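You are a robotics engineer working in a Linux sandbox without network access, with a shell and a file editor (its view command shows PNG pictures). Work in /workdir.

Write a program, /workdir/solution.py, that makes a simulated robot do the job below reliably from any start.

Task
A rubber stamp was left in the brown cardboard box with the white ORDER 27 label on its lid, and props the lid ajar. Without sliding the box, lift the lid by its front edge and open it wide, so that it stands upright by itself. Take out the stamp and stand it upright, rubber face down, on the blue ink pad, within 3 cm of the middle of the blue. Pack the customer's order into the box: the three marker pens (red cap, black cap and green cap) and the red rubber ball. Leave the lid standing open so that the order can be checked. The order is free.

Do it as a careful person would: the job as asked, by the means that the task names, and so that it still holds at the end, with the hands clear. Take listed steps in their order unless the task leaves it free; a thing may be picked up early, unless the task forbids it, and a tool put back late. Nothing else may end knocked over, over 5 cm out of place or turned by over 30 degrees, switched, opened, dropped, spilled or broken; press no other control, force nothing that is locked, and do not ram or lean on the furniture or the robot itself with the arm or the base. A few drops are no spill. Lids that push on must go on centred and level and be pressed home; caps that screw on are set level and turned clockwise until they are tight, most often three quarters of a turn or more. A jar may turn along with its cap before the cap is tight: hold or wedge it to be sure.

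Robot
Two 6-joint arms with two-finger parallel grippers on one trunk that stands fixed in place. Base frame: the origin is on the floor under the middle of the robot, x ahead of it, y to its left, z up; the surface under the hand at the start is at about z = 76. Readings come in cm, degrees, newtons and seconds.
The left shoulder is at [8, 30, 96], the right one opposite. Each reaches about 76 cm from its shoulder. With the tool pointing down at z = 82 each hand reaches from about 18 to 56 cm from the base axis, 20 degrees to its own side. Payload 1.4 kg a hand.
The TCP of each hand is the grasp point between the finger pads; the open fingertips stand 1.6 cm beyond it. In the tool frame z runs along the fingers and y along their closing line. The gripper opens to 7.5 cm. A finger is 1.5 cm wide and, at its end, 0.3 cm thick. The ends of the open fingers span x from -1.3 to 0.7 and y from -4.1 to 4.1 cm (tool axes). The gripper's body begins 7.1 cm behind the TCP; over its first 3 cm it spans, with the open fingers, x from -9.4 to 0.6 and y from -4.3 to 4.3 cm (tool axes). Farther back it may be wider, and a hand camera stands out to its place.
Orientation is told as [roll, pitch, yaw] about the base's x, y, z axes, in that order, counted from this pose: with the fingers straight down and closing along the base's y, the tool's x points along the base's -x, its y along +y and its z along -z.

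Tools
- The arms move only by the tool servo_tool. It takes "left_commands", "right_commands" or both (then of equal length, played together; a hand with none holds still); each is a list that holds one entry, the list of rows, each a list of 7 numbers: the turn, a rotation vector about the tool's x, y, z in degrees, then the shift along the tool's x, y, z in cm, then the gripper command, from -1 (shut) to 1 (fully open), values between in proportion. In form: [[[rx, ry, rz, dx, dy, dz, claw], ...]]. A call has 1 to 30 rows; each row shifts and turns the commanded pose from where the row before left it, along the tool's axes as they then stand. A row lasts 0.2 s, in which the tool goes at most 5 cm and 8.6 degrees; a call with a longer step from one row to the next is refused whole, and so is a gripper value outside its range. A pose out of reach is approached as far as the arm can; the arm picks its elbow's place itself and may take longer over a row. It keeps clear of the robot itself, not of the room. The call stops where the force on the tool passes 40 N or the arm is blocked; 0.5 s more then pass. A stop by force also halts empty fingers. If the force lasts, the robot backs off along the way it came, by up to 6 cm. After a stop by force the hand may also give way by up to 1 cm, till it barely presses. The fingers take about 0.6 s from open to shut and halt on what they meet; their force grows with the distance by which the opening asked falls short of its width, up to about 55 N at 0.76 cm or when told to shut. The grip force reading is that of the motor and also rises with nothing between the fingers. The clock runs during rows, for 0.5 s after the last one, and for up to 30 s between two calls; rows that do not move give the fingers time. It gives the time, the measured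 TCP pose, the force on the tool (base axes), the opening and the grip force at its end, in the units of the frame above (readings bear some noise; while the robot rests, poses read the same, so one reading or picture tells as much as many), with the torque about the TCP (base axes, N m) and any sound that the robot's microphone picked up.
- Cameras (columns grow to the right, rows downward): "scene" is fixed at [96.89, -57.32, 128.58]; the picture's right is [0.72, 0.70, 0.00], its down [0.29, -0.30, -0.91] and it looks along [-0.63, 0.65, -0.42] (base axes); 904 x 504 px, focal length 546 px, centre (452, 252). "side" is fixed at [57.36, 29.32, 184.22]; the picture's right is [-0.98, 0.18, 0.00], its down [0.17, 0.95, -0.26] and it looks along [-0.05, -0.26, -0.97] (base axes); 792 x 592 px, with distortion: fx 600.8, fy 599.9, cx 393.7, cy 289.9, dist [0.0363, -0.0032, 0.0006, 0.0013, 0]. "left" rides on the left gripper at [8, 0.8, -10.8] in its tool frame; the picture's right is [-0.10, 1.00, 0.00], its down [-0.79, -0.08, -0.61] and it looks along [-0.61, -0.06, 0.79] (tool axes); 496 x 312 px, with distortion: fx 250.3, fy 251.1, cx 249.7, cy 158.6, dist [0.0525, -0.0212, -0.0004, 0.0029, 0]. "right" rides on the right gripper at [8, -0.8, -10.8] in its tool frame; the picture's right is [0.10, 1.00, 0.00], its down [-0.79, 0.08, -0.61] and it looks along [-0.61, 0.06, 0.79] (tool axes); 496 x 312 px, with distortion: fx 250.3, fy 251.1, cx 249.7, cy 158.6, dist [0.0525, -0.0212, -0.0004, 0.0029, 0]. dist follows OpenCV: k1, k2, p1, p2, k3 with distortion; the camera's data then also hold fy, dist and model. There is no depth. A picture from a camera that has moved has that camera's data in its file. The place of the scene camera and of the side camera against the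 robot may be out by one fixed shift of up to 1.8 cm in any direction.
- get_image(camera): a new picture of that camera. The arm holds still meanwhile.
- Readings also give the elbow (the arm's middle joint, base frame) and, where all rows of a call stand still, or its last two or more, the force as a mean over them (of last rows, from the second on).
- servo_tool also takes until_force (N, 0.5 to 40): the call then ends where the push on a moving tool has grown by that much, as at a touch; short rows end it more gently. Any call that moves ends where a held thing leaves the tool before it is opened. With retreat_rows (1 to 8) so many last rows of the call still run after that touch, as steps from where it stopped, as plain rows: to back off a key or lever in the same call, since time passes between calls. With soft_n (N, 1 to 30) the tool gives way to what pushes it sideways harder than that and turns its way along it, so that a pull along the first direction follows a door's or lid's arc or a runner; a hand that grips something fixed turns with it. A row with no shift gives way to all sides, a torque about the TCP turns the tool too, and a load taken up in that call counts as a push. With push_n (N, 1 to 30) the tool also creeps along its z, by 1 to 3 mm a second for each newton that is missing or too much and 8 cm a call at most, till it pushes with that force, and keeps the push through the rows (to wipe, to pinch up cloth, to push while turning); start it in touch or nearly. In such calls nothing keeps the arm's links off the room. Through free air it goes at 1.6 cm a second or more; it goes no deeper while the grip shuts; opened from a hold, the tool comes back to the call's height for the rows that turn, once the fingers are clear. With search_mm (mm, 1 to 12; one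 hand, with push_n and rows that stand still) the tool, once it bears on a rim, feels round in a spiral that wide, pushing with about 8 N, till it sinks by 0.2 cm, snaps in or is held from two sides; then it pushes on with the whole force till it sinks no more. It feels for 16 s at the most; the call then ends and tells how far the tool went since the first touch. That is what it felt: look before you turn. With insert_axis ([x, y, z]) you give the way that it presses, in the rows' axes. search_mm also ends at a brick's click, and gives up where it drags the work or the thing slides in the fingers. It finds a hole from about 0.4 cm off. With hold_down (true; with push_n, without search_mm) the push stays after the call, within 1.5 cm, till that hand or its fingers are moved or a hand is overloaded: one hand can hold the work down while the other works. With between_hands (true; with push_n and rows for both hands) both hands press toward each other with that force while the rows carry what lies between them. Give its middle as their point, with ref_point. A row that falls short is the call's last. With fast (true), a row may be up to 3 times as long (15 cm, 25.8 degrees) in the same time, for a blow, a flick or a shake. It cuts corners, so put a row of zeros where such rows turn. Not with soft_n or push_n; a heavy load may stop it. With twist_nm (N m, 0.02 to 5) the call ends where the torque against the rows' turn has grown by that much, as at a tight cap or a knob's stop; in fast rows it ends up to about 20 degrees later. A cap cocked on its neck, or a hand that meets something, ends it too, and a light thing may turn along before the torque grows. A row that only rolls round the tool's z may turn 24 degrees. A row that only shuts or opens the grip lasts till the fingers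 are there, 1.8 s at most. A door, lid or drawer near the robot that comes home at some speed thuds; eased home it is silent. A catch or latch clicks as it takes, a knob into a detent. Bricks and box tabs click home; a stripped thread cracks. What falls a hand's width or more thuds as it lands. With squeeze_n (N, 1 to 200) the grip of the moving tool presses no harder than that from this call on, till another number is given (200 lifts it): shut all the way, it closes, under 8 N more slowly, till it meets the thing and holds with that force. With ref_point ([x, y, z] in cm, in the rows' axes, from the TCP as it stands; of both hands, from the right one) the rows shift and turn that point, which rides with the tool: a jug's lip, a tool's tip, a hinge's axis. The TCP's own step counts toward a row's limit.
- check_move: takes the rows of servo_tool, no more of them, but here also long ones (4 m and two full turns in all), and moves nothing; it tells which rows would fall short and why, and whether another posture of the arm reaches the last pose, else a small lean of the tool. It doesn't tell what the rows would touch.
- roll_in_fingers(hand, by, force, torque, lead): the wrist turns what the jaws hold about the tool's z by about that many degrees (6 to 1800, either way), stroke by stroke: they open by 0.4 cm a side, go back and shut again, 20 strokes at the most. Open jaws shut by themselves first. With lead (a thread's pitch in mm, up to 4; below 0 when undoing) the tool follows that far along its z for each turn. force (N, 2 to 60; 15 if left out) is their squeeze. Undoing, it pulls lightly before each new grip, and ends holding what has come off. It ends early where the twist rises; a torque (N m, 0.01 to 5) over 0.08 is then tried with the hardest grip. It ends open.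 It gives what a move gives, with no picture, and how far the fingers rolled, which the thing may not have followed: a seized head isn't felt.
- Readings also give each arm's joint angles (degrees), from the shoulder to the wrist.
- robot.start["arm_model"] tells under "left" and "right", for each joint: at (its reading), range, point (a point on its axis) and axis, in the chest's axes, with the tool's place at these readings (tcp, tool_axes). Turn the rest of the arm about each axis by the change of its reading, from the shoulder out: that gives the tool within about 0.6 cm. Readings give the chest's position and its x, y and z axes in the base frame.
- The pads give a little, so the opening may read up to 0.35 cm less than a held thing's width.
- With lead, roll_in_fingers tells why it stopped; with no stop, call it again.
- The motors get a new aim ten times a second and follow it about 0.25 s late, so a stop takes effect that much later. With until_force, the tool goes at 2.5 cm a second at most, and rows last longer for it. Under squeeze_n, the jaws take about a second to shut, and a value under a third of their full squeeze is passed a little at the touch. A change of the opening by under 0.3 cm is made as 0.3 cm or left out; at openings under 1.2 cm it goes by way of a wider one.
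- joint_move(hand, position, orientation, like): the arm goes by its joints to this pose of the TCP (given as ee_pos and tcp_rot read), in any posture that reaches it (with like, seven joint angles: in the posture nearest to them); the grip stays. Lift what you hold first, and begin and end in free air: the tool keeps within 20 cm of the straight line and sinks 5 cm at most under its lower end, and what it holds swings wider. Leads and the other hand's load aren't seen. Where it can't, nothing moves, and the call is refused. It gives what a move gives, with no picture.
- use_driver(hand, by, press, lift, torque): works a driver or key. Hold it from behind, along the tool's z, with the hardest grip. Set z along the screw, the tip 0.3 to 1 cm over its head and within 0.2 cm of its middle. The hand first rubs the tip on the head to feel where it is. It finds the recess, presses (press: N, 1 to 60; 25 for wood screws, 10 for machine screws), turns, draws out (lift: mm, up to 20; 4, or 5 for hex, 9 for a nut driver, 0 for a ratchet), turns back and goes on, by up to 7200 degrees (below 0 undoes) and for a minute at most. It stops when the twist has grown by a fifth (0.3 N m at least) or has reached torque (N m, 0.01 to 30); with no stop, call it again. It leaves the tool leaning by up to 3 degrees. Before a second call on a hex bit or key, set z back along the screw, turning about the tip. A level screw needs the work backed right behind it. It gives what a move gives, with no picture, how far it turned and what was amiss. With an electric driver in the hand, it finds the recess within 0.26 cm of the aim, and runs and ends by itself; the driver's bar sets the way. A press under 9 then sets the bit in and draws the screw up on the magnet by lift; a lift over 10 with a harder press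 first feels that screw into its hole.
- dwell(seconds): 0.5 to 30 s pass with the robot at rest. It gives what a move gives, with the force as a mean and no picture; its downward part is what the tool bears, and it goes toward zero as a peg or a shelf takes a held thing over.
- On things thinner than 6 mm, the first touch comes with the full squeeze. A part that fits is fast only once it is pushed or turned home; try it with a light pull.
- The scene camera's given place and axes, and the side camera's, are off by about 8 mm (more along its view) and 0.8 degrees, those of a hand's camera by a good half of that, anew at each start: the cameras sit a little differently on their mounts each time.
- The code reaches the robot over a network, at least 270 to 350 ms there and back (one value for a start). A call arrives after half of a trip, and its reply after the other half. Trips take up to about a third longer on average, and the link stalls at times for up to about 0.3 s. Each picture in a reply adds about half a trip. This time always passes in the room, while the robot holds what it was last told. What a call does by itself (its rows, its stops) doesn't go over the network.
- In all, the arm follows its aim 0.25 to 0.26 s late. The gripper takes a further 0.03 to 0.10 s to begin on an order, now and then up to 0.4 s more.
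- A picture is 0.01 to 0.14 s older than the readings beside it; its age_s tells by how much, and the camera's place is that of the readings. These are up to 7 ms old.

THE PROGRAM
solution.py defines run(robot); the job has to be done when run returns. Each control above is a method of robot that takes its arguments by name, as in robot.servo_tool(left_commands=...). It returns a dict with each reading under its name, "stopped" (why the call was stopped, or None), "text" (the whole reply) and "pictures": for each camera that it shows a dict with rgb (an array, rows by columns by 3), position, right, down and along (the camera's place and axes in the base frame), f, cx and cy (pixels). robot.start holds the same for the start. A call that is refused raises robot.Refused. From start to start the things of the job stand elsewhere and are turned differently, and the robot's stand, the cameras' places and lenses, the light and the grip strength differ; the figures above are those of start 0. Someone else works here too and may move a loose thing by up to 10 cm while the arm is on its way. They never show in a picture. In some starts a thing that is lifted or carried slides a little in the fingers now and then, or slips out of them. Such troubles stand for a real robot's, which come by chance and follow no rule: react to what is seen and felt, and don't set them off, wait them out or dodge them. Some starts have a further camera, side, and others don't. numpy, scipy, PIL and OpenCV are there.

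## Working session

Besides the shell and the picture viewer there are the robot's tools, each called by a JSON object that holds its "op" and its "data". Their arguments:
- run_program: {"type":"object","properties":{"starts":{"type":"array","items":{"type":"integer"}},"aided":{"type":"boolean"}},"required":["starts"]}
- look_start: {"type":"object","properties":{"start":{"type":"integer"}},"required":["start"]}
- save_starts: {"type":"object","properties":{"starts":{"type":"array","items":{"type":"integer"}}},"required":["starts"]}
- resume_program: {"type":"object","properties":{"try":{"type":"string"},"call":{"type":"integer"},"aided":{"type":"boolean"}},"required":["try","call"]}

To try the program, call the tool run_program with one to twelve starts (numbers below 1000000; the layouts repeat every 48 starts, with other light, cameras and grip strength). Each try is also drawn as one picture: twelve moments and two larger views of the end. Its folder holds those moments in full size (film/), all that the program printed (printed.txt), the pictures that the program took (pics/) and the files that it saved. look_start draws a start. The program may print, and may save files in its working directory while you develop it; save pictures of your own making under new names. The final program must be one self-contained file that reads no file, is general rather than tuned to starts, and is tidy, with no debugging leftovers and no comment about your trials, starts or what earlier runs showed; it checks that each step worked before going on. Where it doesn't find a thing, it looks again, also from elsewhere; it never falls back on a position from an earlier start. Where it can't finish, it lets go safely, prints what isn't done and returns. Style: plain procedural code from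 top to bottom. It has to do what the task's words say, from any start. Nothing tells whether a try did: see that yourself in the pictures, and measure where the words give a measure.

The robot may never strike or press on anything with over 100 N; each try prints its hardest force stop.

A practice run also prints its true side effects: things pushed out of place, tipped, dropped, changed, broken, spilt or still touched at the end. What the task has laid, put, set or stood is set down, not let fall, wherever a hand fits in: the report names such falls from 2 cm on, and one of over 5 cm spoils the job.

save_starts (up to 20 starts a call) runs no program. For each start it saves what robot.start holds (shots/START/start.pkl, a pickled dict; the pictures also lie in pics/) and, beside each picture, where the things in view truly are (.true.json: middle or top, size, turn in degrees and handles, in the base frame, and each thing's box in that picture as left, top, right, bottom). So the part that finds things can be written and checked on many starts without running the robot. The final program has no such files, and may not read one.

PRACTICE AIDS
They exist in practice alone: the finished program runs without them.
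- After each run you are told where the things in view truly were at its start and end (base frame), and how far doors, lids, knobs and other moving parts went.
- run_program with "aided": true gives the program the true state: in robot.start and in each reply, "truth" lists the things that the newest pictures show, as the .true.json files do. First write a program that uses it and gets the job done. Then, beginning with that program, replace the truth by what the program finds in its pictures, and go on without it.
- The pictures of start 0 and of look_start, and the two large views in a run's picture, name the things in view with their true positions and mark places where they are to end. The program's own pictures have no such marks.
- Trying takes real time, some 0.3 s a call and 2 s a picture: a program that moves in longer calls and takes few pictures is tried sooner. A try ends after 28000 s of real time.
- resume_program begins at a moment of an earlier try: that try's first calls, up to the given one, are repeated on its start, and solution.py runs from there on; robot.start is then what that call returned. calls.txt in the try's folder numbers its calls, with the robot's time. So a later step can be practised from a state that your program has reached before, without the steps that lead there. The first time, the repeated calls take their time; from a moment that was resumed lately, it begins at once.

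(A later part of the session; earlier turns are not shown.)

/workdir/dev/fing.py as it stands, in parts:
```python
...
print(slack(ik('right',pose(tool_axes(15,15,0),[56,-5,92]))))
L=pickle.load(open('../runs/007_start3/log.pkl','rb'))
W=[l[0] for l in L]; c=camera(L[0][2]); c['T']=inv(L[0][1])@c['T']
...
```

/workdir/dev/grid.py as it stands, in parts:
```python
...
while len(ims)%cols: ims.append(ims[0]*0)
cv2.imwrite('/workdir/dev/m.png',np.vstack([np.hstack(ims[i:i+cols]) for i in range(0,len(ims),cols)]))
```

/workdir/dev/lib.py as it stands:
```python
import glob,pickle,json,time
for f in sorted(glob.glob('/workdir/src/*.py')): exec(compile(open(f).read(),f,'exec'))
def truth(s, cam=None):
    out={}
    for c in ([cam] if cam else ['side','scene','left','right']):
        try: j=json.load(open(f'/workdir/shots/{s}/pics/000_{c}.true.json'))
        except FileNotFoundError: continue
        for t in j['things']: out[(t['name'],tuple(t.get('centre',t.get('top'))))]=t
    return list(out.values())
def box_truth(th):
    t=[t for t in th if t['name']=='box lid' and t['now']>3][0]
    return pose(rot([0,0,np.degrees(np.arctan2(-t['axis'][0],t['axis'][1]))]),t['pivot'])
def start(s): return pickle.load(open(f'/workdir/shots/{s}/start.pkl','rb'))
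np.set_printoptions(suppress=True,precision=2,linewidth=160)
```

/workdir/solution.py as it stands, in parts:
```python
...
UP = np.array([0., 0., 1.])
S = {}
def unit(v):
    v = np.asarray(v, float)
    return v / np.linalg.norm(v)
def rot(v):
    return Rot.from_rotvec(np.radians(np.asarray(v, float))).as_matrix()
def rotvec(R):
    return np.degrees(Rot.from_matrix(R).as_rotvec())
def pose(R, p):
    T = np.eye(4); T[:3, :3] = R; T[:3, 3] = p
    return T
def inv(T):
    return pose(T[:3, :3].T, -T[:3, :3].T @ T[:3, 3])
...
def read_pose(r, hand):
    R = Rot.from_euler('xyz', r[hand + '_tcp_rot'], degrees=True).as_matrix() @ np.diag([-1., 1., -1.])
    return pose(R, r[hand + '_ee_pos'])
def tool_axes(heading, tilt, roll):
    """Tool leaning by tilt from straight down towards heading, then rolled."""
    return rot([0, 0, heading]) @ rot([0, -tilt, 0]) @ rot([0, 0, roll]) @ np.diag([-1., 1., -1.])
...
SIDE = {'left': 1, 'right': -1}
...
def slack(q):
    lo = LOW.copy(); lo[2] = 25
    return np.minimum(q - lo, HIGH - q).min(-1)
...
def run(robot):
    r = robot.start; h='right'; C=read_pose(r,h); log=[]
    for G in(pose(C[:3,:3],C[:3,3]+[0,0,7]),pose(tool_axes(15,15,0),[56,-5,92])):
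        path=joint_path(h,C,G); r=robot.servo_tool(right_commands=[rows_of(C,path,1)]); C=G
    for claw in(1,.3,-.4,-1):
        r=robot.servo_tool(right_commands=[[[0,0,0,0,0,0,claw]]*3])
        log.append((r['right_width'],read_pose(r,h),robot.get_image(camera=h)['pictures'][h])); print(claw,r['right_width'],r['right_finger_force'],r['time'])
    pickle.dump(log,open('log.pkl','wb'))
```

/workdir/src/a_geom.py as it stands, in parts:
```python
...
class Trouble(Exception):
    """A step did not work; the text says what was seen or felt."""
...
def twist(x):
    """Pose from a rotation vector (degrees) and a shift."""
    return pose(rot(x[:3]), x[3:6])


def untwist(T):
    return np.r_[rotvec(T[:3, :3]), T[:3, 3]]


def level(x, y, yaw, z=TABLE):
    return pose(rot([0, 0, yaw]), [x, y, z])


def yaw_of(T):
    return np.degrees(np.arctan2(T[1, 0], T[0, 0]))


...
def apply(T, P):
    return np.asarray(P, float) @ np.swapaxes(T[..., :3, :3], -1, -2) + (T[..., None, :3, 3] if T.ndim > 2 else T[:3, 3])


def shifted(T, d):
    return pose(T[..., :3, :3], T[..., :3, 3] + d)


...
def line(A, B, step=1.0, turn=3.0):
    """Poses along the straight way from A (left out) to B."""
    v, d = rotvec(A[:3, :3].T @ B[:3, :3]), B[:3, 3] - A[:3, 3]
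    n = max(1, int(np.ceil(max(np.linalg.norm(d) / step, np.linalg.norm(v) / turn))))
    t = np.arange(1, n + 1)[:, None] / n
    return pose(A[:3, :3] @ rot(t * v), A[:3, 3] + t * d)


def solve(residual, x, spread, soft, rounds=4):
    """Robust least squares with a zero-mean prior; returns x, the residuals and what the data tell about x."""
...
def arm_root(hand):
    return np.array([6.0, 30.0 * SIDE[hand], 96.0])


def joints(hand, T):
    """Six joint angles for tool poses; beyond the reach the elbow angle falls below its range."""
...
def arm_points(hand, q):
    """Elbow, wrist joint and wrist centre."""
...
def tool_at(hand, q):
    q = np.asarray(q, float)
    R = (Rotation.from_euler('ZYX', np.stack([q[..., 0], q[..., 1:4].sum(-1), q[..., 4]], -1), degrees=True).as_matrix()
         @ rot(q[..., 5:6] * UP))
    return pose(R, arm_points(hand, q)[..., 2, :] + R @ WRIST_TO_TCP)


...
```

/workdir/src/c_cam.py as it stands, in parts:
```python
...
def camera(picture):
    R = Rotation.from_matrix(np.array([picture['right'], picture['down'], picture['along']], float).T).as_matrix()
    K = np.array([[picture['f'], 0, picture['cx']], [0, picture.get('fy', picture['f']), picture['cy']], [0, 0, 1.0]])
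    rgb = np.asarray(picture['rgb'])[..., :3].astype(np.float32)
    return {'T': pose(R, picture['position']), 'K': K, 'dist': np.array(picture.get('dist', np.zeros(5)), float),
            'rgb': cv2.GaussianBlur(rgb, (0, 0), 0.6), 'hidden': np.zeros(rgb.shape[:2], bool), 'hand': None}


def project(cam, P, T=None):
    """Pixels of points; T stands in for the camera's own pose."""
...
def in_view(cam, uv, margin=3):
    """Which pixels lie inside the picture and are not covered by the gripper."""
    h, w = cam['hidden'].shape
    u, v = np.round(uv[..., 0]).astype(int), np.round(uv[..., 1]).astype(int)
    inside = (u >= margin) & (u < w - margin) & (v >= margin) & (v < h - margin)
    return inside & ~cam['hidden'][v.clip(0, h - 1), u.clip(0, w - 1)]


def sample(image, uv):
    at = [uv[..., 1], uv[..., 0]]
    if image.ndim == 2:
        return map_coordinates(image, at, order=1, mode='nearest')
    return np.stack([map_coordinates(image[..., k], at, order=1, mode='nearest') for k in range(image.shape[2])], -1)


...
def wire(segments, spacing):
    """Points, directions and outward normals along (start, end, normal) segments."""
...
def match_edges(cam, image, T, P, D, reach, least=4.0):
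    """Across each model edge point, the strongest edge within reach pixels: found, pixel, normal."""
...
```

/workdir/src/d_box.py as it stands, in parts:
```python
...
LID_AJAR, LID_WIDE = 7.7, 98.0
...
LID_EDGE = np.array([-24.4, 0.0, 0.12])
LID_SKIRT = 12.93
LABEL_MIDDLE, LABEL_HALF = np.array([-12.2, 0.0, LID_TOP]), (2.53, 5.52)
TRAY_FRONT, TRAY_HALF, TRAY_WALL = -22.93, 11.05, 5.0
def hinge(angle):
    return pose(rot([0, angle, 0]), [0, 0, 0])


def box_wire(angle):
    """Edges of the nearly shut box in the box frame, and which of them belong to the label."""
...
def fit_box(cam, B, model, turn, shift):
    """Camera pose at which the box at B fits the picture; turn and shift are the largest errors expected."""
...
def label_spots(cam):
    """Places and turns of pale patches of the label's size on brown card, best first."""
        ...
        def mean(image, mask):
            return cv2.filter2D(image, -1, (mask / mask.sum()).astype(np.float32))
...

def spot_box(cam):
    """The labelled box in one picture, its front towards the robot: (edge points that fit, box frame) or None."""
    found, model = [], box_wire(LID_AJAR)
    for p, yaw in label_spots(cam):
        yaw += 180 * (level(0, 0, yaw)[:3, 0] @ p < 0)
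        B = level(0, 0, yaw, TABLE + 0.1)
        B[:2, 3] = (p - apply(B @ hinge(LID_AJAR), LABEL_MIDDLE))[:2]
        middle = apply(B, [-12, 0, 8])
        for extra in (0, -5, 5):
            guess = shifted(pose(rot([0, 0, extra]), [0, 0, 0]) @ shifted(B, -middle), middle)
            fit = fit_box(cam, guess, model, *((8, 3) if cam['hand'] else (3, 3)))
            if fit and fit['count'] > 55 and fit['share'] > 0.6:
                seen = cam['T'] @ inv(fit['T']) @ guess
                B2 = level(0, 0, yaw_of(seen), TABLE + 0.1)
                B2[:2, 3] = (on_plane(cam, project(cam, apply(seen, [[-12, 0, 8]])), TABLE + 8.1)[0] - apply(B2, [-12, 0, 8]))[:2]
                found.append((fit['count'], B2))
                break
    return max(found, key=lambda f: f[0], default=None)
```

```bash
cd /workdir/src; cat > b_move.py <<'E'
# ---------------------------------------------------------------- moving the arms
# Plans use true poses. The readings differ from them by joint offsets, which are measured with the hand cameras.

def read_tool(reply, hand):
    R = Rotation.from_euler('xyz', reply[hand + '_tcp_rot'], degrees=True).as_matrix() @ np.diag([-1.0, 1.0, -1.0])
    return pose(R, reply[hand + '_ee_pos'])


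def read_joints(hand):
    return joints(hand, read_tool(S['reply'], hand))


def where(hand):
    return tool_at(hand, read_joints(hand) + S[hand]['offset'])


def width(hand):
    return S['reply'][hand + '_width']


def rebase(hand, lean=None):
    """Take up the commanded pose afresh from the readings."""
    arm = S[hand]
    if lean is not None:
        arm['lean'] = np.full(6, lean)
    arm['goal'] = read_joints(hand)
    arm['aim'] = tool_at(hand, arm['goal'] + FRICTION_LAG * arm['lean'])


def follow(hand, path, opening=None, **options):
    """Take the tool through true poses, one to a row, leading each joint by its friction; returns why it stopped."""
    arm = S[hand]
    if opening is not None:
        arm['opening'] = opening
    claw = float(np.clip(2 * arm['opening'] / OPEN - 1, -1, 1))
    steps, lean, last, aim = [], arm['lean'], arm['goal'], arm['aim']
    for q in joints(hand, np.asarray(path)) - arm['offset']:
        lean, last = np.clip(lean + (q - last) / 0.2, -1, 1), q
        for T in line(aim, tool_at(hand, q + FRICTION_LAG * lean), 4.5, 8.0):
            steps.append(([float(v) for v in untwist(inv(aim) @ T)] + [claw], T, lean, q))
            aim = T
    for first in range(0, len(steps), 30):
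        chunk = steps[first:first + 30]
        S['reply'] = S['robot'].servo_tool(**{hand + '_commands': [[s[0] for s in chunk]]}, **options)
        _, arm['aim'], arm['lean'], arm['goal'] = chunk[-1]
        miss = untwist(inv(tool_at(hand, arm['goal'])) @ read_tool(S['reply'], hand))
        if S['reply']['stopped'] or np.linalg.norm(miss[3:]) > 2.5 or np.linalg.norm(miss[:3]) > 5:
            rebase(hand, 0.0)
            return S['reply']['stopped'] or 'fell short'
    return None


def eased(A, B, step, turn):
    """The straight way from A to B with a gentle start and end."""
    n = len(line(A, B, step / 1.5, turn / 1.5))
    t = (np.arange(1, n + 1) / n)[:, None]
    t = t * t * (3 - 2 * t)
    return pose(A[:3, :3] @ rot(t * rotvec(A[:3, :3].T @ B[:3, :3])), A[:3, 3] + t * (B[:3, 3] - A[:3, 3]))


def aimed(hand):
    return tool_at(hand, S[hand]['goal'] + S[hand]['offset'])


def glide(hand, goal, step=1.2, **options):
    """Move the tool in a straight line."""
    path = eased(aimed(hand), goal, step, 4.0)
    if slack(hand, path[-1]) < -1.5 or slack(hand, path).min() < -4:
        raise Trouble('a pose is out of reach of the %s arm' % hand)
    return follow(hand, path, **options)


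def settle(hand, goal, within=0.15, tries=4):
    """Correct what friction has left until the tool is at the goal; returns the remaining miss."""
    for _ in range(tries):
        miss = untwist(inv(goal) @ where(hand))
        if np.linalg.norm(miss[3:]) < within and np.linalg.norm(miss[:3]) < 1.5:
            break
        rebase(hand)
        glide(hand, goal, 0.8)
    return np.linalg.norm(where(hand)[:3, 3] - goal[:3, 3])


def set_fingers(hand, opening, **options):
    S[hand]['opening'] = opening
    row = [0.0] * 6 + [float(np.clip(2 * opening / OPEN - 1, -1, 1))]
    S['reply'] = S['robot'].servo_tool(**{hand + '_commands': [[row] * 2]}, **options)


# ---------------------------------------------------------------- keeping clear

def gripper_balls(hand, opening):
    """The gripper and its camera as balls (x, y, z, radius) in the tool frame, the two fingertips first."""
    w = opening / 2
    balls = [(0.2, k * (w + 0.1), 1.3, 0.35) for k in (-1, 1)]
    for k in (-1, 1):
        for z, far, thick in ((0.3, -1.2, 0.5), (-0.9, -2.0, 0.8), (-2.2, -3.0, 1.2), (-3.6, -4.0, 1.7), (-5.2, -5.5, 2.3)):
            r = max(thick / 2, 0.35)
            balls += [(x, k * (w + thick / 2), z, r) for x in np.linspace(0.7 - r, far + r, int(1.2 - far / 1.3) + 1)]
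        balls += [(x, k * (w + 1.3), -6.9, 1.2) for x in (-0.4, -2.4, -4.4, -6.4, -8.4)]
    balls += [(x, y, -8.2, 1.9) for x in (-1.0, -4.4, -7.8) for y in (-3.2, 0, 3.2)]
    balls += [(-4.4, 0, -12.0, 3.8), (8.4, 0.8 * SIDE[hand], -11.3, 2.1), (5, 0, -13, 1.4), (2, 0, -14, 1.4)]
    return np.array(balls)


def body_balls(hand, T, opening):
    """Centres and radii of balls that cover the gripper, the wrist and the forearm at tool poses T."""
    balls = gripper_balls(hand, opening)
    elbow, joint, centre = np.moveaxis(arm_points(hand, joints(hand, T)), -2, 0)
    normal = unit(np.cross(UP, centre - arm_root(hand)))
    motor = centre + 5.5 * unit(np.cross(centre - joint, normal))
    arm = [centre, motor, joint] + [joint + (elbow - joint) * t for t in (0.25, 0.5, 0.75, 1)]
    return np.concatenate([apply(T, balls[:, :3]), np.stack(arm, -2)], -2), np.r_[balls[:, 3], [4.3] * len(arm)]


def block(T, middle, half):
    return inv(T @ pose(np.eye(3), middle)), np.array(half, float)


def gap_to(blocks, P, radii):
    """Least distance from balls to blocks."""
    gap = np.full(P.shape[:-2], 99.0)
    for T, half in blocks:
        d = np.abs(P @ T[:3, :3].T + T[:3, 3]) - half
        gap = np.minimum(gap, (np.linalg.norm(np.maximum(d, 0), axis=-1) + np.minimum(d.max(-1), 0) - radii).min(-1))
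    return gap


def clearance(hand, T, opening, blocks, load=None):
    """Least distance of the arm (and of a load, given as balls in the tool frame) from the table and the blocks."""
    P, radii = body_balls(hand, T, opening)
    if load is not None:
        P, radii = np.concatenate([P, apply(T, load[:, :3])], -2), np.r_[radii, load[:, 3]]
    return np.minimum(gap_to(blocks, P, radii), (P[..., 2] - radii).min(-1) - TABLE)


def other(hand):
    return 'left' if hand == 'right' else 'right'


def robot_blocks(hand):
    """The other arm and the trunk."""
    P, _ = body_balls(other(hand), where(other(hand)), OPEN)
    blocks = [block(np.eye(4), p, [4.5] * 3) for p in P[-7:]]
    blocks.append(block(where(other(hand)), [0.5, 0, -6.5], [10, 6.2, 8.2]))
    return blocks + [block(np.eye(4), [2, 0, 85], [12, 40, 4.5]), block(np.eye(4), [0, 0, 110], [5, 5, 40])]


def joint_way(hand, stops, step=3.0):
    """Poses along straight lines in joint space through the stops, with a gentle start and end."""
    q = joints(hand, np.asarray(stops))
    fine = np.vstack([q[:1]] + [np.linspace(a, b, 41)[1:] for a, b in zip(q, q[1:])])
    T = tool_at(hand, fine)
    turn = np.linalg.norm(rotvec(np.swapaxes(T[:-1, :3, :3], 1, 2) @ T[1:, :3, :3]), axis=1)
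    length = np.r_[0, np.cumsum(np.hypot(np.linalg.norm(np.diff(T[:, :3, 3], axis=0), axis=1) / step, turn / (2.2 * step)) + 1e-9)]
    n = int(np.ceil(length[-1])) + 2
    pace = np.cumsum(np.minimum(np.minimum(np.arange(1, n + 1), np.arange(n, 0, -1)), 3))
    return tool_at(hand, np.stack([np.interp(pace / pace[-1] * length[-1], length, fine[:, j]) for j in range(6)], -1))


def home(hand):
    return pose(tool_axes(0, 10, 0), [32, 31 * SIDE[hand], 97])


def raised(hand, T, up, back):
    """A reachable pose higher up and nearer to the shoulder, tipped forward if the wrist needs it."""
    out = unit((T[:3, 3] - arm_root(hand)) * [1, 1, 0])
    for tip in (0, 10, 20, 30, 45):
        R = pose(rot(tip * np.cross(out, UP)) @ T[:3, :3], T[:3, 3] + up * UP - back * out)
        if slack(hand, R) > 1:
            return R
    return None


def route(hand, start, goal, blocks, load=None):
    """The shortest of a few ways that keeps clear of everything, or None."""
    opening = max(S[hand]['opening'], width(hand))
    ends = clearance(hand, np.array([start, goal]), opening, blocks, load)
    lifts = ((5, 0), (10, 0), (8, 8), (16, 4), (12, 16))
    outs, ins = ([[]] + [[T] for T in (raised(hand, end, *l) for l in lifts) if T is not None] for end in (start, goal))
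    ways = [[start] + a + via + b + [goal] for a in outs for b in ins for via in ([], [home(hand)])]
    ways.sort(key=lambda w: np.abs(np.diff(joints(hand, np.array(w)), axis=0)).max(1).sum())
    for margin in (3.5, 2.0):
        for way in ways:
            path = joint_way(hand, way, 1.5)
            near = [e - 0.4 + 0.3 * np.linalg.norm(path[:, :3, 3] - T[:3, 3], axis=1) for e, T in zip(ends, (start, goal))]
            if (clearance(hand, path, opening, blocks, load) > np.minimum(margin, np.minimum(*near))).all():
                return way
    return None


def travel(hand, goal, load=None, step=3.0):
    """Go to a pose through free air; returns why the move stopped, if it did."""
    if slack(hand, goal) < -1:
        raise Trouble('a pose is out of reach of the %s arm' % hand)
    way = route(hand, aimed(hand), goal, scene_blocks() + robot_blocks(hand), load)
    if way is None:
        raise Trouble('no clear way for the %s arm' % hand)
    return follow(hand, joint_way(hand, way, step))


E
cat > e_calib.py <<'E'
# ---------------------------------------------------------------- calibrating cameras and arms on the box

MOUNT_SPREAD = np.array([0.35] * 3 + [0.35] * 3)
OFFSET_SPREAD = np.array([1.0, 1.2, 1.2, 2.5, 2.0, 2.5])
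FIXED_SPREAD = np.array([0.5] * 3 + [1.1] * 3)
VIEW_NOISE = np.array([0.2] * 3 + [0.12] * 3)


def finger_wire():
    """Outline of the open fingers as their camera sees it, in the tool frame."""
    segments = []
    for k in (-1, 1):
        def at(x, y, z):
            return [x, k * (OPEN / 2 + y), z]
        segments += [(at(0.62, 0.22, 1.3), at(0.52, 0.71, -0.9), UP), (at(0.52, 0.86, -1.5), at(0.65, 2.22, -5.1), UP),
                     (at(-0.7, 0, 1.2), at(-4.19, 0.2, -2.6), UP)] + [(at(0.3, 0, 1.69), at(0.3, 0.3, 1.69), UP)] * 3
    return wire(segments, 0.42)[:2]


def fit_mount(hand):
    """How the camera sits on its gripper, from the fingers in the mean of the pictures taken so far."""
    arm = S[hand]
    cam = dict(arm['lens'], T=arm['seat'])
    image = 60 * np.log(np.mean(arm['pictures'], 0) + 20)
    grey = cv2.GaussianBlur(image.mean(-1), (0, 0), 1.2)
    gx, gy = (cv2.Sobel(grey, cv2.CV_32F, i, 1 - i) / 8 for i in (1, 0))
    P, D = finger_wire()
    d = unit(project(cam, P + 0.1 * D) - project(cam, P))
    shifts = np.stack(np.meshgrid(*[np.arange(-1, 1.01, 0.1)] * 2, np.arange(-1.35, 1.36, 0.15)), -1).reshape(-1, 3)
    uv = project(cam, P, cam['T'] @ pose(np.eye(3), shifts))
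    score = np.minimum(np.abs(sample(gx, uv) * d[:, 1] - sample(gy, uv) * d[:, 0]), 4).sum(1)
    x = np.r_[0, 0, 0, shifts[score.argmax()]]
    for reach in (3, 2, 1.5):
        ok, hit, normal = match_edges(cam, image, cam['T'] @ twist(x), P, D, reach, 2)
        x, _, H = solve(lambda x: ((project(cam, P, cam['T'] @ twist(x)) - hit) * normal).sum(1) * ok / 0.8,
                        x, MOUNT_SPREAD, 1.2, 2)
    arm['mount'] = x
    arm['fingers'] = x, np.linalg.cholesky(H + np.diag(MOUNT_SPREAD ** -2)).T


def eye(hand):
    """The hand camera's pose in the tool frame."""
    return S[hand]['seat'] @ twist(S[hand]['mount'])


def gripper_mask(hand, opening):
    cam = dict(S[hand]['lens'], T=eye(hand))
    mask = np.zeros(cam['hidden'].shape, np.uint8)
    outline = np.array([(-7, 0, -6), (-0.4, 0, 1.7), (0.7, 0.1, 1.7), (0.55, 0.8, -1.2), (0.7, 2.35, -5.4),
                        (0.7, 2.35, -6.6), (-6, 2.35, -9)])
    w = opening / 2 + 2.35
    shapes = [(outline + [0, opening / 2, 0]) * [1, k, 1] for k in (-1, 1)]
    shapes.append([(0.7, -max(w, 4), -6.3), (0.7, max(w, 4), -6.3), (0.7, 5, -8.5), (0.7, -5, -8.5)])
    for shape in shapes:
        cv2.fillPoly(mask, [np.round(project(cam, shape)).astype(np.int32)], 1)
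    return cv2.dilate(mask, cv2.getStructuringElement(cv2.MORPH_ELLIPSE, (9, 9))) > 0


def seen_through(name, picture):
    """A picture with the best known pose of its camera."""
    cam = camera(picture)
    cam['name'], cam['given'] = name, cam['T']
    if name in SIDE:
        cam['hand'], cam['q'] = name, joints(name, cam['T'] @ inv(S[name]['seat']))
        cam['hidden'] = gripper_mask(name, width(name))
    cam['T'] = true_camera(cam)
    return cam


def true_camera(cam):
    if cam['hand']:
        return tool_at(cam['hand'], cam['q'] + S[cam['hand']]['offset']) @ eye(cam['hand'])
    return cam['given'] @ twist(S['fixed'][cam['name']])


def look(name):
    return seen_through(name, S['robot'].get_image(camera=name)['pictures'][name])


def note_view(cam, fit, B):
    """Keep a fitted picture of the box as a measurement of its camera against the box."""
    spread = np.linalg.inv(fit['info'] / 3 + 1e-3 * np.eye(6)) + np.diag(VIEW_NOISE ** 2) * bool(cam['hand'])
    S['views'].append((cam, inv(fit['T']) @ B, np.linalg.cholesky(np.linalg.inv(spread)).T))


def adjust():
    """Solve all views together for the box's place, the joint offsets and the cameras' mounts."""
    names, B = list(S['fixed']), S['box']

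    def residual(x):
        S['box'] = level(B[0, 3] + x[0], B[1, 3] + x[1], yaw_of(B) + x[2], TABLE + 0.1 + x[3])
        out = []
        for i, hand in enumerate(SIDE):
            arm = S[hand]
            arm['offset'], arm['mount'] = x[4 + 12 * i:10 + 12 * i].copy(), x[10 + 12 * i:16 + 12 * i].copy()
            out.append(arm['fingers'][1] @ (arm['mount'] - arm['fingers'][0]))
        for i, name in enumerate(names):
            S['fixed'][name] = x[28 + 6 * i:34 + 6 * i].copy()
        out += [W @ untwist(G @ inv(S['box']) @ true_camera(cam)) for cam, G, W in S['views']]
        return np.concatenate(out)
    x = np.concatenate([np.zeros(4)] + [np.r_[S[h]['offset'], S[h]['mount']] for h in SIDE] + [S['fixed'][n] for n in names])
    spread = np.concatenate([[30, 30, 30, 0.05]] + [np.r_[OFFSET_SPREAD, [9] * 6]] * 2 + [FIXED_SPREAD] * len(names))
    _, r, _ = solve(residual, x, spread, 2.5, 3)
    return np.linalg.norm(r[12:].reshape(-1, 6), axis=1)


def viewpoints(hand, target, points, distances, tilts=(0, 70), count=6000):
    """Reachable, clear tool poses whose camera looks at the target, with the share of the points each one shows."""
    pick = np.random.default_rng(1)
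    towards = target - arm_root(hand)
    heading = np.degrees(np.arctan2(towards[1], towards[0])) + pick.uniform(-55, 55, count)
    R = tool_axes(heading, pick.uniform(*tilts, count), pick.uniform(-110, 110, count))
    sight = unit(np.c_[pick.uniform(-0.12, 0.12, count), pick.uniform(-0.36, -0.1, count), np.ones(count)])
    T = pose(R, target - (R @ apply(eye(hand), sight * pick.uniform(*distances, (count, 1)))[..., None])[..., 0])
    T = T[(slack(hand, T) > 6) & (T[:, 2, 3] < TABLE + 36)]
    if len(T):
        T = T[clearance(hand, T, OPEN, scene_blocks() + robot_blocks(hand)) > 5]
    if not len(T):
        return T, np.zeros(0)
    cam = dict(S[hand]['lens'], hidden=gripper_mask(hand, OPEN))
    return T, in_view(cam, project(cam, points, T @ eye(hand))).mean(1)


def calibrate(hand, wanted=7):
    """Look at the box from several postures, as different as can be, and adjust after each."""
    model, taken, good = box_wire(LID_AJAR), [], 0
    for _ in range(wanted + 4):
        B = S['box']
        middle = apply(B, [-13, 0, 7])
        far = max(0.0, np.linalg.norm((middle - arm_root(hand))[:2]) - 62)
        T, shown = viewpoints(hand, middle, apply(B, model[0]), (26 + far / 2, 38 + far))
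        if not len(T) or good >= wanted:
            break
        q = joints(hand, T)
        scale = [1, 1, 1, 1, 1, 0.6]
        novelty = np.min([np.linalg.norm((q - t) * scale, axis=1) for t in taken], 0) if taken else -np.abs(q[:, 5]) / 5
        best = np.argmax(np.minimum(novelty, 55) + 150 * np.minimum(shown, 0.92) - np.abs(q - read_joints(hand)).max(1) / 12)
        taken.append(q[best])
        travel(hand, T[best])
        cam = look(hand)
        S[hand]['pictures'].append(cam['rgb'])
        fit = fit_box(cam, B, model, *((9, 4) if good == 0 else (4, 2)))
        if not box_fits(fit):
            fit, B = spot_box(cam)
        if fit:
            good += 1
            note_view(cam, fit, B)
            fit_mount(hand)
            misfit = adjust()
            dbg('view', hand, fit['count'], round(fit['share'], 2), misfit, S[hand]['offset'], S['box'][:3, 3])
    if good < 3:
        raise Trouble('the %s hand camera does not make out the box' % hand)
    S[hand]['calibrated'] = True


def find_box():
    """Find the box in the fixed cameras, failing that by looking round with the hand cameras."""
    def pictures():
        for name in S['fixed']:
            yield seen_through(name, S['robot'].start['pictures'][name])
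        if S['views']:
            return
        for hand in SIDE:
            travel(hand, home(hand))
        for name in S['fixed']:
            yield look(name)
        for swing, hand in itertools.product((25, 0, -25), SIDE):
            if not S['views']:
                travel(hand, tool_at(hand, [-SIDE[hand] * swing, 0, 90, 60, 0, 0]))
                yield look(hand)
                travel(hand, home(hand))
    for cam in pictures():
        fit, B = spot_box(cam)
        if fit:
            S['box'] = B
            note_view(cam, fit, B)
            adjust()
    if not S['views']:
        raise Trouble('the box with the label is not to be seen')


E
python3 - <<'E'
s=open('d_box.py').read()
i=s.index('def spot_box')
s=s[:i]+'''def box_fits(fit):
    return fit is not None and fit['count'] > 50 and fit['share'] > 0.65


def spot_box(cam):
    """The labelled box in one picture, its front towards the robot: the fit and the box frame it refers to."""
    found, model = [], box_wire(LID_AJAR)
    for p, yaw in label_spots(cam):
        yaw += 180 * (level(0, 0, yaw)[:3, 0] @ p < 0)
        for extra in (0, -5, 5):
            B = level(0, 0, yaw + extra, TABLE + 0.1)
            B[:2, 3] = (p - apply(B @ hinge(LID_AJAR), LABEL_MIDDLE))[:2]
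            fit = fit_box(cam, B, model, *((8, 4) if cam['hand'] else (3, 4)))
            if box_fits(fit):
                found.append((fit, B))
                break
    return max(found, key=lambda f: f[0]['count'], default=(None, None))


'''
open('d_box.py','w').write(s)
E
cat > g_lid.py <<'E'
# ---------------------------------------------------------------- opening the lid

def box_blocks():
    B, lid = S['box'], S['box'] @ hinge(S['lid'])
    if S['lid'] < 45:
        return [block(lid, [-12.2, 0, 3.1], [12.2, LID_SKIRT, 3.1]), block(B, [-11.5, 0, 2.5], [11.5, TRAY_HALF, 2.5])]
    blocks = [block(lid, [-12.2, 0, 3.1], [12.2, LID_SKIRT, 3.1]),
              block(B, [TRAY_FRONT, 0, TRAY_WALL / 2], [0.2, TRAY_HALF, TRAY_WALL / 2])]
    return blocks + [block(B, [TRAY_FRONT / 2, k * TRAY_HALF, TRAY_WALL / 2], [-TRAY_FRONT / 2, 0.2, TRAY_WALL / 2]) for k in (-1, 1)]


def scene_blocks():
    return box_blocks() if S['box'] is not None else []


def hook_pose(B, hook, angle, depth, drop=0.0):
    """Tool pose with the lower finger depth cm under the lid's front edge, and drop cm lower."""
    along, heading, tilt, roll = hook
    R = B[:3, :3] @ tool_axes(heading, np.interp(angle, [20, 60], [tilt, 88]), roll)
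    pad = np.array([0.2, -np.sign(R[2, 1]) * OPEN / 2, 1.6 - depth])
    return pose(R, apply(B @ hinge(angle), LID_EDGE + [0, along, 0]) - R @ pad - drop * UP)


def lift_path(B, hook, first, last, step):
    angles = np.linspace(first, last, int(np.ceil((last - first) / step)) + 1)
    return np.array([hook_pose(B, hook, a, np.interp(a, [15, 30], [0.6, 2.2])) for a in angles])


def plan_hook():
    """The hand and the way of hooking that stay farthest from the joint limits."""
    B, plans = S['box'], []
    for hand, along, heading, tilt, roll in itertools.product(SIDE, (-4, 0, 4), (-30, -15, 0, 15, 30), (72, 76, 80), (-90, 90)):
        hook = along, heading, tilt, roll
        path = np.concatenate([[hook_pose(B, hook, LID_AJAR, -3, 0.7)], lift_path(B, hook, LID_AJAR, 80, 12)])
        room = slack(hand, path).min()
        if room > 2:
            plans.append((min(room, 12) - abs(heading) / 6 - abs(along) / 4 - abs(tilt - 76) / 4, hand, hook))
    if not plans:
        raise Trouble('the front edge of the lid is out of reach')
    return max(plans, key=lambda p: p[0])[1:]


def box_from_close(hand, model):
    """The box as this hand's camera finds it from where the hand is now."""
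    cam = look(hand)
    fit = fit_box(cam, S['box'], model, 0.7, 1.2)
    dbg('close', fit and (fit['count'], round(fit['share'], 2), untwist(inv(cam['T']) @ fit['T'])))
    if fit is None or fit['share'] < 0.6:
        return None
    return cam['T'] @ inv(fit['T']) @ S['box']


def open_lid():
    hand, hook = plan_hook()
    dbg(hand, hook)
    model = box_wire(LID_AJAR)
    travel(hand, hook_pose(S['box'], hook, LID_AJAR, -5, -0.5))
    B = box_from_close(hand, model)
    for depth in (-1.5, 0.6):
        goal = hook_pose(B, hook, LID_AJAR, depth, 0.6)
        rebase(hand)
        glide(hand, goal, 0.5)
        dbg('miss', where(hand)[:3, 3] - goal[:3, 3], settle(hand, goal))
        B = box_from_close(hand, model)
        dbg('edge', apply(B @ hinge(LID_AJAR), LID_EDGE), 'tool', apply(inv(where(hand)) @ B @ hinge(LID_AJAR), LID_EDGE + [0, hook[0], 0]))
    look('scene')
    for a, b in ((6, 12), (12, 18), (18, 30), (30, 50), (50, 65), (65, 75), (75, 85)):
        dbg(b, follow(hand, lift_path(B, hook, a, b, 1.0 if a < 18 else 2)))
        look(hand), look('scene')
    glide(hand, shifted(aimed(hand), -10 * B[:3, 0]))
    S['lid'] = LID_WIDE
    look('scene'), look('side')
    for heading in (0, 25, -25):
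        T, shown = viewpoints(hand, apply(B, [-11, 0, 3]), apply(B, box_wire(0)[0]), (24, 34))
        k = np.argmax(shown - np.abs(T[:, :3, 2] @ B[:3, 1] - heading / 50))
        travel(hand, T[k])
        look(hand)


E
cat > z_run.py <<'E'
def take_over(robot):
    start = robot.start
    S.clear()
    S.update(robot=robot, reply=start, box=None, lid=LID_AJAR, views=[],
             fixed={name: np.zeros(6) for name in start['pictures'] if name not in SIDE})
    for hand in SIDE:
        cam = camera(start['pictures'][hand])
        S[hand] = {'offset': np.zeros(6), 'opening': OPEN, 'calibrated': False, 'lens': cam, 'pictures': [cam['rgb']],
                   'seat': inv(read_tool(start, hand)) @ cam['T']}
        rebase(hand, 0.0)
        fit_mount(hand)


def run(robot):
    take_over(robot)
    find_box()
    dbg('box', S['box'][:3, 3], yaw_of(S['box']))
    for hand in SIDE:
        travel(hand, home(hand))
    for hand in ('left', 'right'):
        calibrate(hand)
        travel(hand, home(hand))
    dbg('box', S['box'][:3, 3], yaw_of(S['box']))
    open_lid()
E
cd ../dev; cat > hooks.py <<'E'


# ---- development only
import pickle as _pk, traceback as _tb, time as _tm
_LOG = []; _OUT = []
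np.set_printoptions(suppress=True, precision=2, linewidth=200)
def dbg(*a):
    _OUT.append('[%d %.0fs] ' % (len(_LOG), S['reply']['time']) + ' '.join(str(x) for x in a).replace('np.float64', '').replace('np.int64', ''))
class _Rec:
    def __init__(s, r): s.r = r; s.start = r.start; s.Refused = r.Refused
    def __getattr__(s, n):
        def call(**k):
            out = getattr(s.r, n)(**k)
            _LOG.append((n, k, dict(out)))
            if out.get('stopped'): dbg('STOPPED', out['stopped'])
            for l in out['text'].split('\n'):
                if 'sound' in l.lower() or 'heard' in l.lower(): dbg('SOUND', l)
            return out
        return call
_run = run
def run(robot):
    t = _tm.process_time()
    try: _run(_Rec(robot))
    except Exception:
        _OUT.append(_tb.format_exc()); print(_tb.format_exc()[-600:])
    _OUT.append('cpu %.0f' % (_tm.process_time() - t))
    open('out.txt', 'w').write('\n'.join(_OUT) + '\n')
    _pk.dump((dict(robot.start), _LOG), open('log.pkl', 'wb'))
E
cat > build.sh <<'E'
cd /workdir; cat src/*.py dev/hooks.py > solution.py; python3 -m py_compile solution.py && rm -rf __pycache__
E
cat >> lib.py <<'E'
def dbg(*a): print(*a)
class Fake:
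    """kinematic stand-in"""
    class Refused(Exception): pass
    def __init__(s,d): s.start=d
E
sh build.sh; cat > t_hook.py <<'E'
from lib import *
seen=set()
for s in range(48):
    B=box_truth(truth(s)); k=tuple(B[:2,3])
    if k in seen: continue
    seen.add(k); take_over(Fake(start(s))); S['box']=B
    hand,hook=plan_hook(); P=lift_path(B,hook,7.7,80,12); print(s,k,hand,hook,slack(hand,P).round(0),clearance(hand,hook_pose(B,hook,7.7,.6,.6),7.5,[]).round(1))
    for h in SIDE:
        middle = apply(B, [-13, 0, 7]); far = max(0.0, np.linalg.norm((middle - arm_root(h))[:2]) - 62)
        T, shown = viewpoints(h, middle, apply(B, box_wire(7.7)[0]), (26 + far / 2, 38 + far)); print('  ',h,len(T),(shown>.85).sum(),end='')
    print()
E
python3 t_hook.py
```

```text
0 (np.float64(71.6), np.float64(-10.0)) right (0, 0, 76, 90) [20. 29. 32. 35. 32. 29. 29. 29.] 2.1
   right 2343 580   left 1696 850
1 (np.float64(71.6), np.float64(-15.0)) right (0, 0, 72, 90) [20. 31. 34. 34. 32. 29. 29. 29.] 2.4
   right 2556 718   left 1614 1012
2 (np.float64(66.6), np.float64(-10.0)) right (0, 0, 76, 90) [16. 26. 29. 31. 32. 30. 29. 29.] 2.1
   right 2616 717   left 1585 500
3 (np.float64(71.6), np.float64(-5.0)) right (0, 0, 76, 90) [29. 36. 39. 36. 33. 30. 29. 29.] 2.1
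   right 2351 728   left 1905 629
4 (np.float64(66.6), np.float64(-15.0)) right (0, 0, 72, 90) [16. 24. 28. 31. 32. 29. 29. 29.] 2.4
   right 2764 651   left 1616 841
6 (np.float64(76.6), np.float64(-10.0)) right (0, 0, 76, 90) [25. 33. 36. 34. 31. 29. 29. 29.] 2.1
   right 2033 664   left 1717 1065
8 (np.float64(76.6), np.float64(-5.0)) right (0, 0, 76, -90) [19. 19. 21. 23. 25. 27. 27. 27.] 2.1
   right 1990 721   left 1945 1030
14 (np.float64(76.6), np.float64(-15.0)) right (0, 0, 76, 90) [18. 27. 32. 33. 31. 29. 29. 29.] 2.1
   right 2230 461   left 1564 1174
28 (np.float64(50.7), np.float64(-57.7)) right (0, -15, 76, 90) [15. 14. 16. 19. 24. 27. 30. 30.] 2.1
   right 2847 570   left 645 574
36 (np.float64(66.6), np.float64(-5.0)) right (0, 0, 76, 90) [27. 35. 36. 37. 33. 30. 30. 29.] 2.1
   right 2502 675   left 2095 703
```

{"op": "run_program", "data": {"starts": [3]}}

```text
start 3: the program ran to its end; ended at 135 s after 75 calls; force stops 0; side effects: stamp tipped; order box was pushed out of place; picture: runs/008_start3/film.png
truly, at the start (base frame, cm): box lid middle [60.3, -5.0, 82.3], turned to 7.7 degrees (shut 0.0, open 98.0); ink pad top [50.2, 37.9, 77.5], turned -36.0 degrees; marker pen middle [42.0, 17.0, 76.9], turned 0.0 degrees; marker pen middle [52.0, 19.0, 76.9], turned -115.0 degrees; marker pen middle [46.0, -25.0, 76.9], turned 0.0 degrees; rubber ball middle [37.2, 23.5, 78.2], turned -57.0 degrees; ink pad middle [52.3, 40.8, 76.9], turned -36.0 degrees; lid right flap middle [62.8, 30.9, 76.1], turned to -0.0 degrees (shut 73.0, open 0.0); lid right flap middle [63.3, 30.4, 76.3], turned to -0.0 degrees (shut 73.0, open 0.0); lid right corner tab middle [62.7, 17.3, 76.1], turned to 0.0 degrees (shut 85.0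, open 0.0); lid right corner tab middle [63.3, 16.8, 76.3], turned to 0.0 degrees (shut 85.0, open 0.0); box lid middle [46.9, -59.4, 93.6], turned to -0.0 degrees (shut 0.0, open 98.0); lid right back tab middle [63.4, 45.2, 76.3], turned to 0.0 degrees (shut 88.0, open 0.0); lid right back tab middle [63.1, 45.7, 76.1], turned to 0.0 degrees (shut 88.0, open 0.0); box lid middle [47.0, -60.3, 87.2], turned to -0.0 degrees (shut 0.0, open 98.0); box lid middle [47.2, -59.6, 80.8], turned to -0.0 degrees (shut 0.0, open 98.0)
truly, at the end (base frame, cm): box lid middle [71.9, 4.3, 84.7], turned to 19.0 degrees (shut 0.0, open 98.0); rubber stamp middle [57.3, -1.3, 79.7], turned 13.0 degrees; ink pad top [50.2, 37.9, 77.5], turned -36.0 degrees; marker pen middle [42.0, 17.0, 76.9], turned 0.0 degrees; order box tray top [70.5, 5.3, 76.5], turned -29.0 degrees; marker pen middle [52.0, 19.0, 76.9], turned -115.0 degrees; marker pen middle [46.0, -25.0, 76.9], turned 0.0 degrees; rubber ball middle [37.2, 23.5, 78.2], turned -57.0 degrees; lid right corner tab middle [62.7, 17.3, 76.1], turned to -0.0 degrees (shut 85.0, open 0.0); lid right corner tab middle [63.3, 16.8, 76.3], turned to -0.3 degrees (shut 85.0, open 0.0); order box middle [70.4, 5.3, 79.2], turned -29.0 degrees; ink pad middle [52.3, 40.8, 76.9], turned -36.0 degrees; lid right flap middle [63.3, 30.4, 76.3], turned to 0.2 degrees (shut 73.0, open 0.0); lid right flap middle [62.8, 30.9, 76.1], turned to -0.0 degrees (shut 73.0, open 0.0); lid front flap middle [77.2, 17.1, 76.1], turned to -0.0 degrees (shut 74.0, open 0.0); lid front flap middle [77.8, 16.7, 76.3], turned to -0.0 degrees (shut 74.0, open 0.0)
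truly, parts that move: box lid turns from 0 (shut) to 98 (open) degrees: 7.7 at the start, 7.7 to 7.7 on the way, 7.7 at the end; lid right flap turns from 73 (shut) to 0 (open) degrees: -0 at the start, -0 to -0 on the way, -0 at the end; lid right flap turns from 73 (shut) to 0 (open) degrees: -0 at the start, -0 to 0.2 on the way, 0.2 at the end; lid right corner tab turns from 85 (shut) to 0 (open) degrees: 0 at the start, 0 to 0 on the way, 0 at the end; lid right corner tab turns from 85 (shut) to 0 (open) degrees: 0 at the start, -0.3 to 0 on the way, -0.3 at the end; box lid turns from 0 (shut) to 98 (open) degrees: -0 at the start, -0 to -0 on the way, -0 at the end; lid right back tab turns from 88 (shut) to 0 (open) degrees: 0 at the start, 0 to 0 on the way, 0 at the end; lid right back tab turns from 88 (shut) to 0 (open) degrees: 0 at the start, 0 to 0 on the way, 0 at the end
```

```bash
cd /workdir; cat $(ls -d runs/* | tail -1)/out.txt | sed 's/  */ /g' | cut -c1-220
```

```text
[0 0s] box [69.83 -5.8 76.1 ] 0.19305099450767857
[4 12s] view left 96 0.87 [0.3 0.69 0.52] [ 0.08 1.29 0.75 5.54 0.79 -1.81] [69.04 -5.46 76.1 ]
[6 16s] view left 71 0.65 [ 0.27 0.79 2.15 13.97] [ 0.58 0.96 0.81 6.12 1.9 -1.43] [68.66 -5.57 76.1 ]
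[8 19s] view left 58 0.83 [ 0.4 0.8 2.33 12.12 6.12] [ 1.2 1.09 0.72 6.27 1.74 -0.44] [68.65 -5.07 76.11]
[12 26s] view left 74 1.0 [ 0.36 0.86 1.74 13.84 6.28 1.49] [ 0.46 0.45 1.21 6.38 0.77 -1.15] [68.47 -4.96 76.11]
[14 29s] view left 88 1.0 [ 0.43 0.73 1.37 14.28 6.39 2.39 3.94] [ 0.62 1.2 0.22 6.78 0.6 -1.08] [68.94 -4.92 76.12]
[16 33s] view left 116 0.98 [ 0.44 0.68 1.08 14.49 6.78 3.27 3.36 2.15] [ 0.63 1.54 -0.04 6.64 0.79 -1.12] [69.13 -5.03 76.12]
[18 37s] view left 118 0.9 [ 0.39 0.69 1.18 14.08 6.56 3.84 3.77 1.86 3.62] [ 0.61 1.68 -0.05 6.61 1.01 -1.02] [69.04 -5.12 76.12]
[21 46s] view right 104 0.85 [ 0.52 0.7 1.03 14.27 6.49 4.37 3.16 1.51 3.89 2.51] [ 1.97 -0.36 2.68 -2.13 2.73 -1.91] [69.58 -4.54 76.13]
[23 50s] view right 115 0.9 [ 0.76 0.79 1.02 14.35 6.47 4.6 2.93 1.4 4.05 3.04 6.25] [ 2.09 -0.09 2.22 -1.79 2.53 -1.74] [69.86 -4.18 76.13]
[25 55s] view right 110 1.0 [ 0.93 0.86 1.11 14.41 6.4 4.76 2.72 1.35 4.29 6.84 1.74 3.03] [ 2.41 -1.06 2.09 -0.6 2.25 -1.89] [70.09 -3.88 76.13]
[27 59s] view right 101 1.0 [ 1.04 0.92 0.98 14.43 6.46 4.81 2.78 1.33 4.18 7.04 1.6 2.69 1.29] [ 2.37 -1.22 2.4 -0.84 2.23 -2.09] [70.12 -3.86 76.13]
[29 63s] view right 111 0.92 [ 1.08 0.94 0.98 14.44 6.46 4.83 2.76 1.32 4.19 6.85 1.72 2.89 1.69 1.24] [ 2.36 -1.07 2.05 -0.68 2.2 -2.16] [70.15 -3.82 76.13]
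[31 66s] view right 61 0.85 [ 1.21 1.01 0.93 14.48 6.51 4.91 2.76 1.31 4.2 6.93 1.72 2.72 1.69 0.92 1.79] [ 2.38 -0.86 1.72 -0.58 2.21 -2.28] [70.23 -3.74 76.13]
[33 70s] view right 109 0.89 [ 1.31 1.06 0.84 14.5 6.59 4.95 2.84 1.35 4.13 6.92 1.8 2.83 1.81 0.61 1.52 1.77] [ 2.34 -0.73 1.43 -0.33 2.25 -2.41] [70.25 -3.76 76.13]
[34 76s] box [70.25 -3.76 76.13] 1.256687180947144
[34 76s] right (0, 0, 76, 90)
[36 82s] close ((24), (0.67), array([-0.08, 0.06, -0.12, 0.38, -0.79, 1.07]))
[41 89s] miss [0.13 0.15 0.08] 0.20955184801708016
[42 89s] close ((23), (0.66), array([ 0.05, 0.42, -0.52, 0.09, -0.11, 0.15]))
[42 89s] edge [45.94 -4.23 79.74] tool [0.24 3.57 4.01]
[43 92s] miss [ 0.07 0.02 -0.05] 0.09137402543012711
[44 92s] close ((26), (0.76), array([-0.09, 0.31, -0.4 , 0.13, -0.12, 0.17]))
[44 92s] edge [45.94 -4.28 79.75] tool [0.26 3.12 0.77]
[46 96s] 12 None
[49 99s] 18 None
[52 102s] 30 None
[55 106s] 50 None
[58 109s] 65 None
[61 112s] 75 None
[64 115s] 85 None
cpu 16
```

```bash
cd /workdir; ls runs/008_start3/pics/*.png | xargs -n1 basename | tr '\n' ' '; cd dev; cat > view.py <<'E'
import sys,pickle,cv2,numpy as np,glob
# view.py run cols width cam[:crop] from to
run=glob.glob(f'/workdir/runs/{sys.argv[1]}*')[0]; cols=int(sys.argv[2]); w=int(sys.argv[3]); cams=sys.argv[4].split(','); a,b=int(sys.argv[5]),int(sys.argv[6])
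crop=[int(x) for x in sys.argv[7].split(',')] if len(sys.argv)>7 else None
st,L=pickle.load(open(run+'/log.pkl','rb')); ims=[]
for i,(n,k,o) in enumerate(L):
    if n=='get_image' and k['camera'] in cams and a<=i+1<=b:
        im=o['pictures'][k['camera']]['rgb'][:,:,::-1]
        if crop and k['camera'] in('scene','side'): im=im[crop[1]:crop[3],crop[0]:crop[2]]
        h=int(w*.63); s=min(w/im.shape[1],h/im.shape[0]); im=cv2.resize(im,None,fx=s,fy=s,interpolation=cv2.INTER_AREA if s<1 else cv2.INTER_CUBIC)
        c=np.zeros((h,w,3),np.uint8); c[:min(h,im.shape[0]),:min(w,im.shape[1])]=im[:h,:w]; cv2.putText(c,f'{i+1} {k["camera"]}',(3,13),0,.45,(0,255,255),1); ims.append(c)
while len(ims)%cols: ims.append(ims[0]*0)
cv2.imwrite('/workdir/dev/m.png',np.vstack([np.hstack(ims[i:i+cols]) for i in range(0,len(ims),cols)]))
E
python3 view.py 008 4 400 right,scene 36 63 260,100,580,320
```

```text
000_left.png 000_right.png 000_scene.png 000_side.png 006_left.png 008_left.png 011_left.png 013_left.png 016_left.png 018_left.png 021_left.png 023_left.png 027_right.png 030_right.png 032_right.png 035_right.png 037_right.png 040_right.png 042_right.png 047_right.png 054_right.png 056_right.png 057_scene.png 059_right.png 060_scene.png 062_right.png 063_scene.png 065_right.png 066_scene.png 068_right.png 069_scene.png 071_right.png 072_scene.png 074_right.png 075_scene.png 077_right.png 078_scene.png 080_scene.png 081_side.png 083_right.png 086_right.png 088_right.png 
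```

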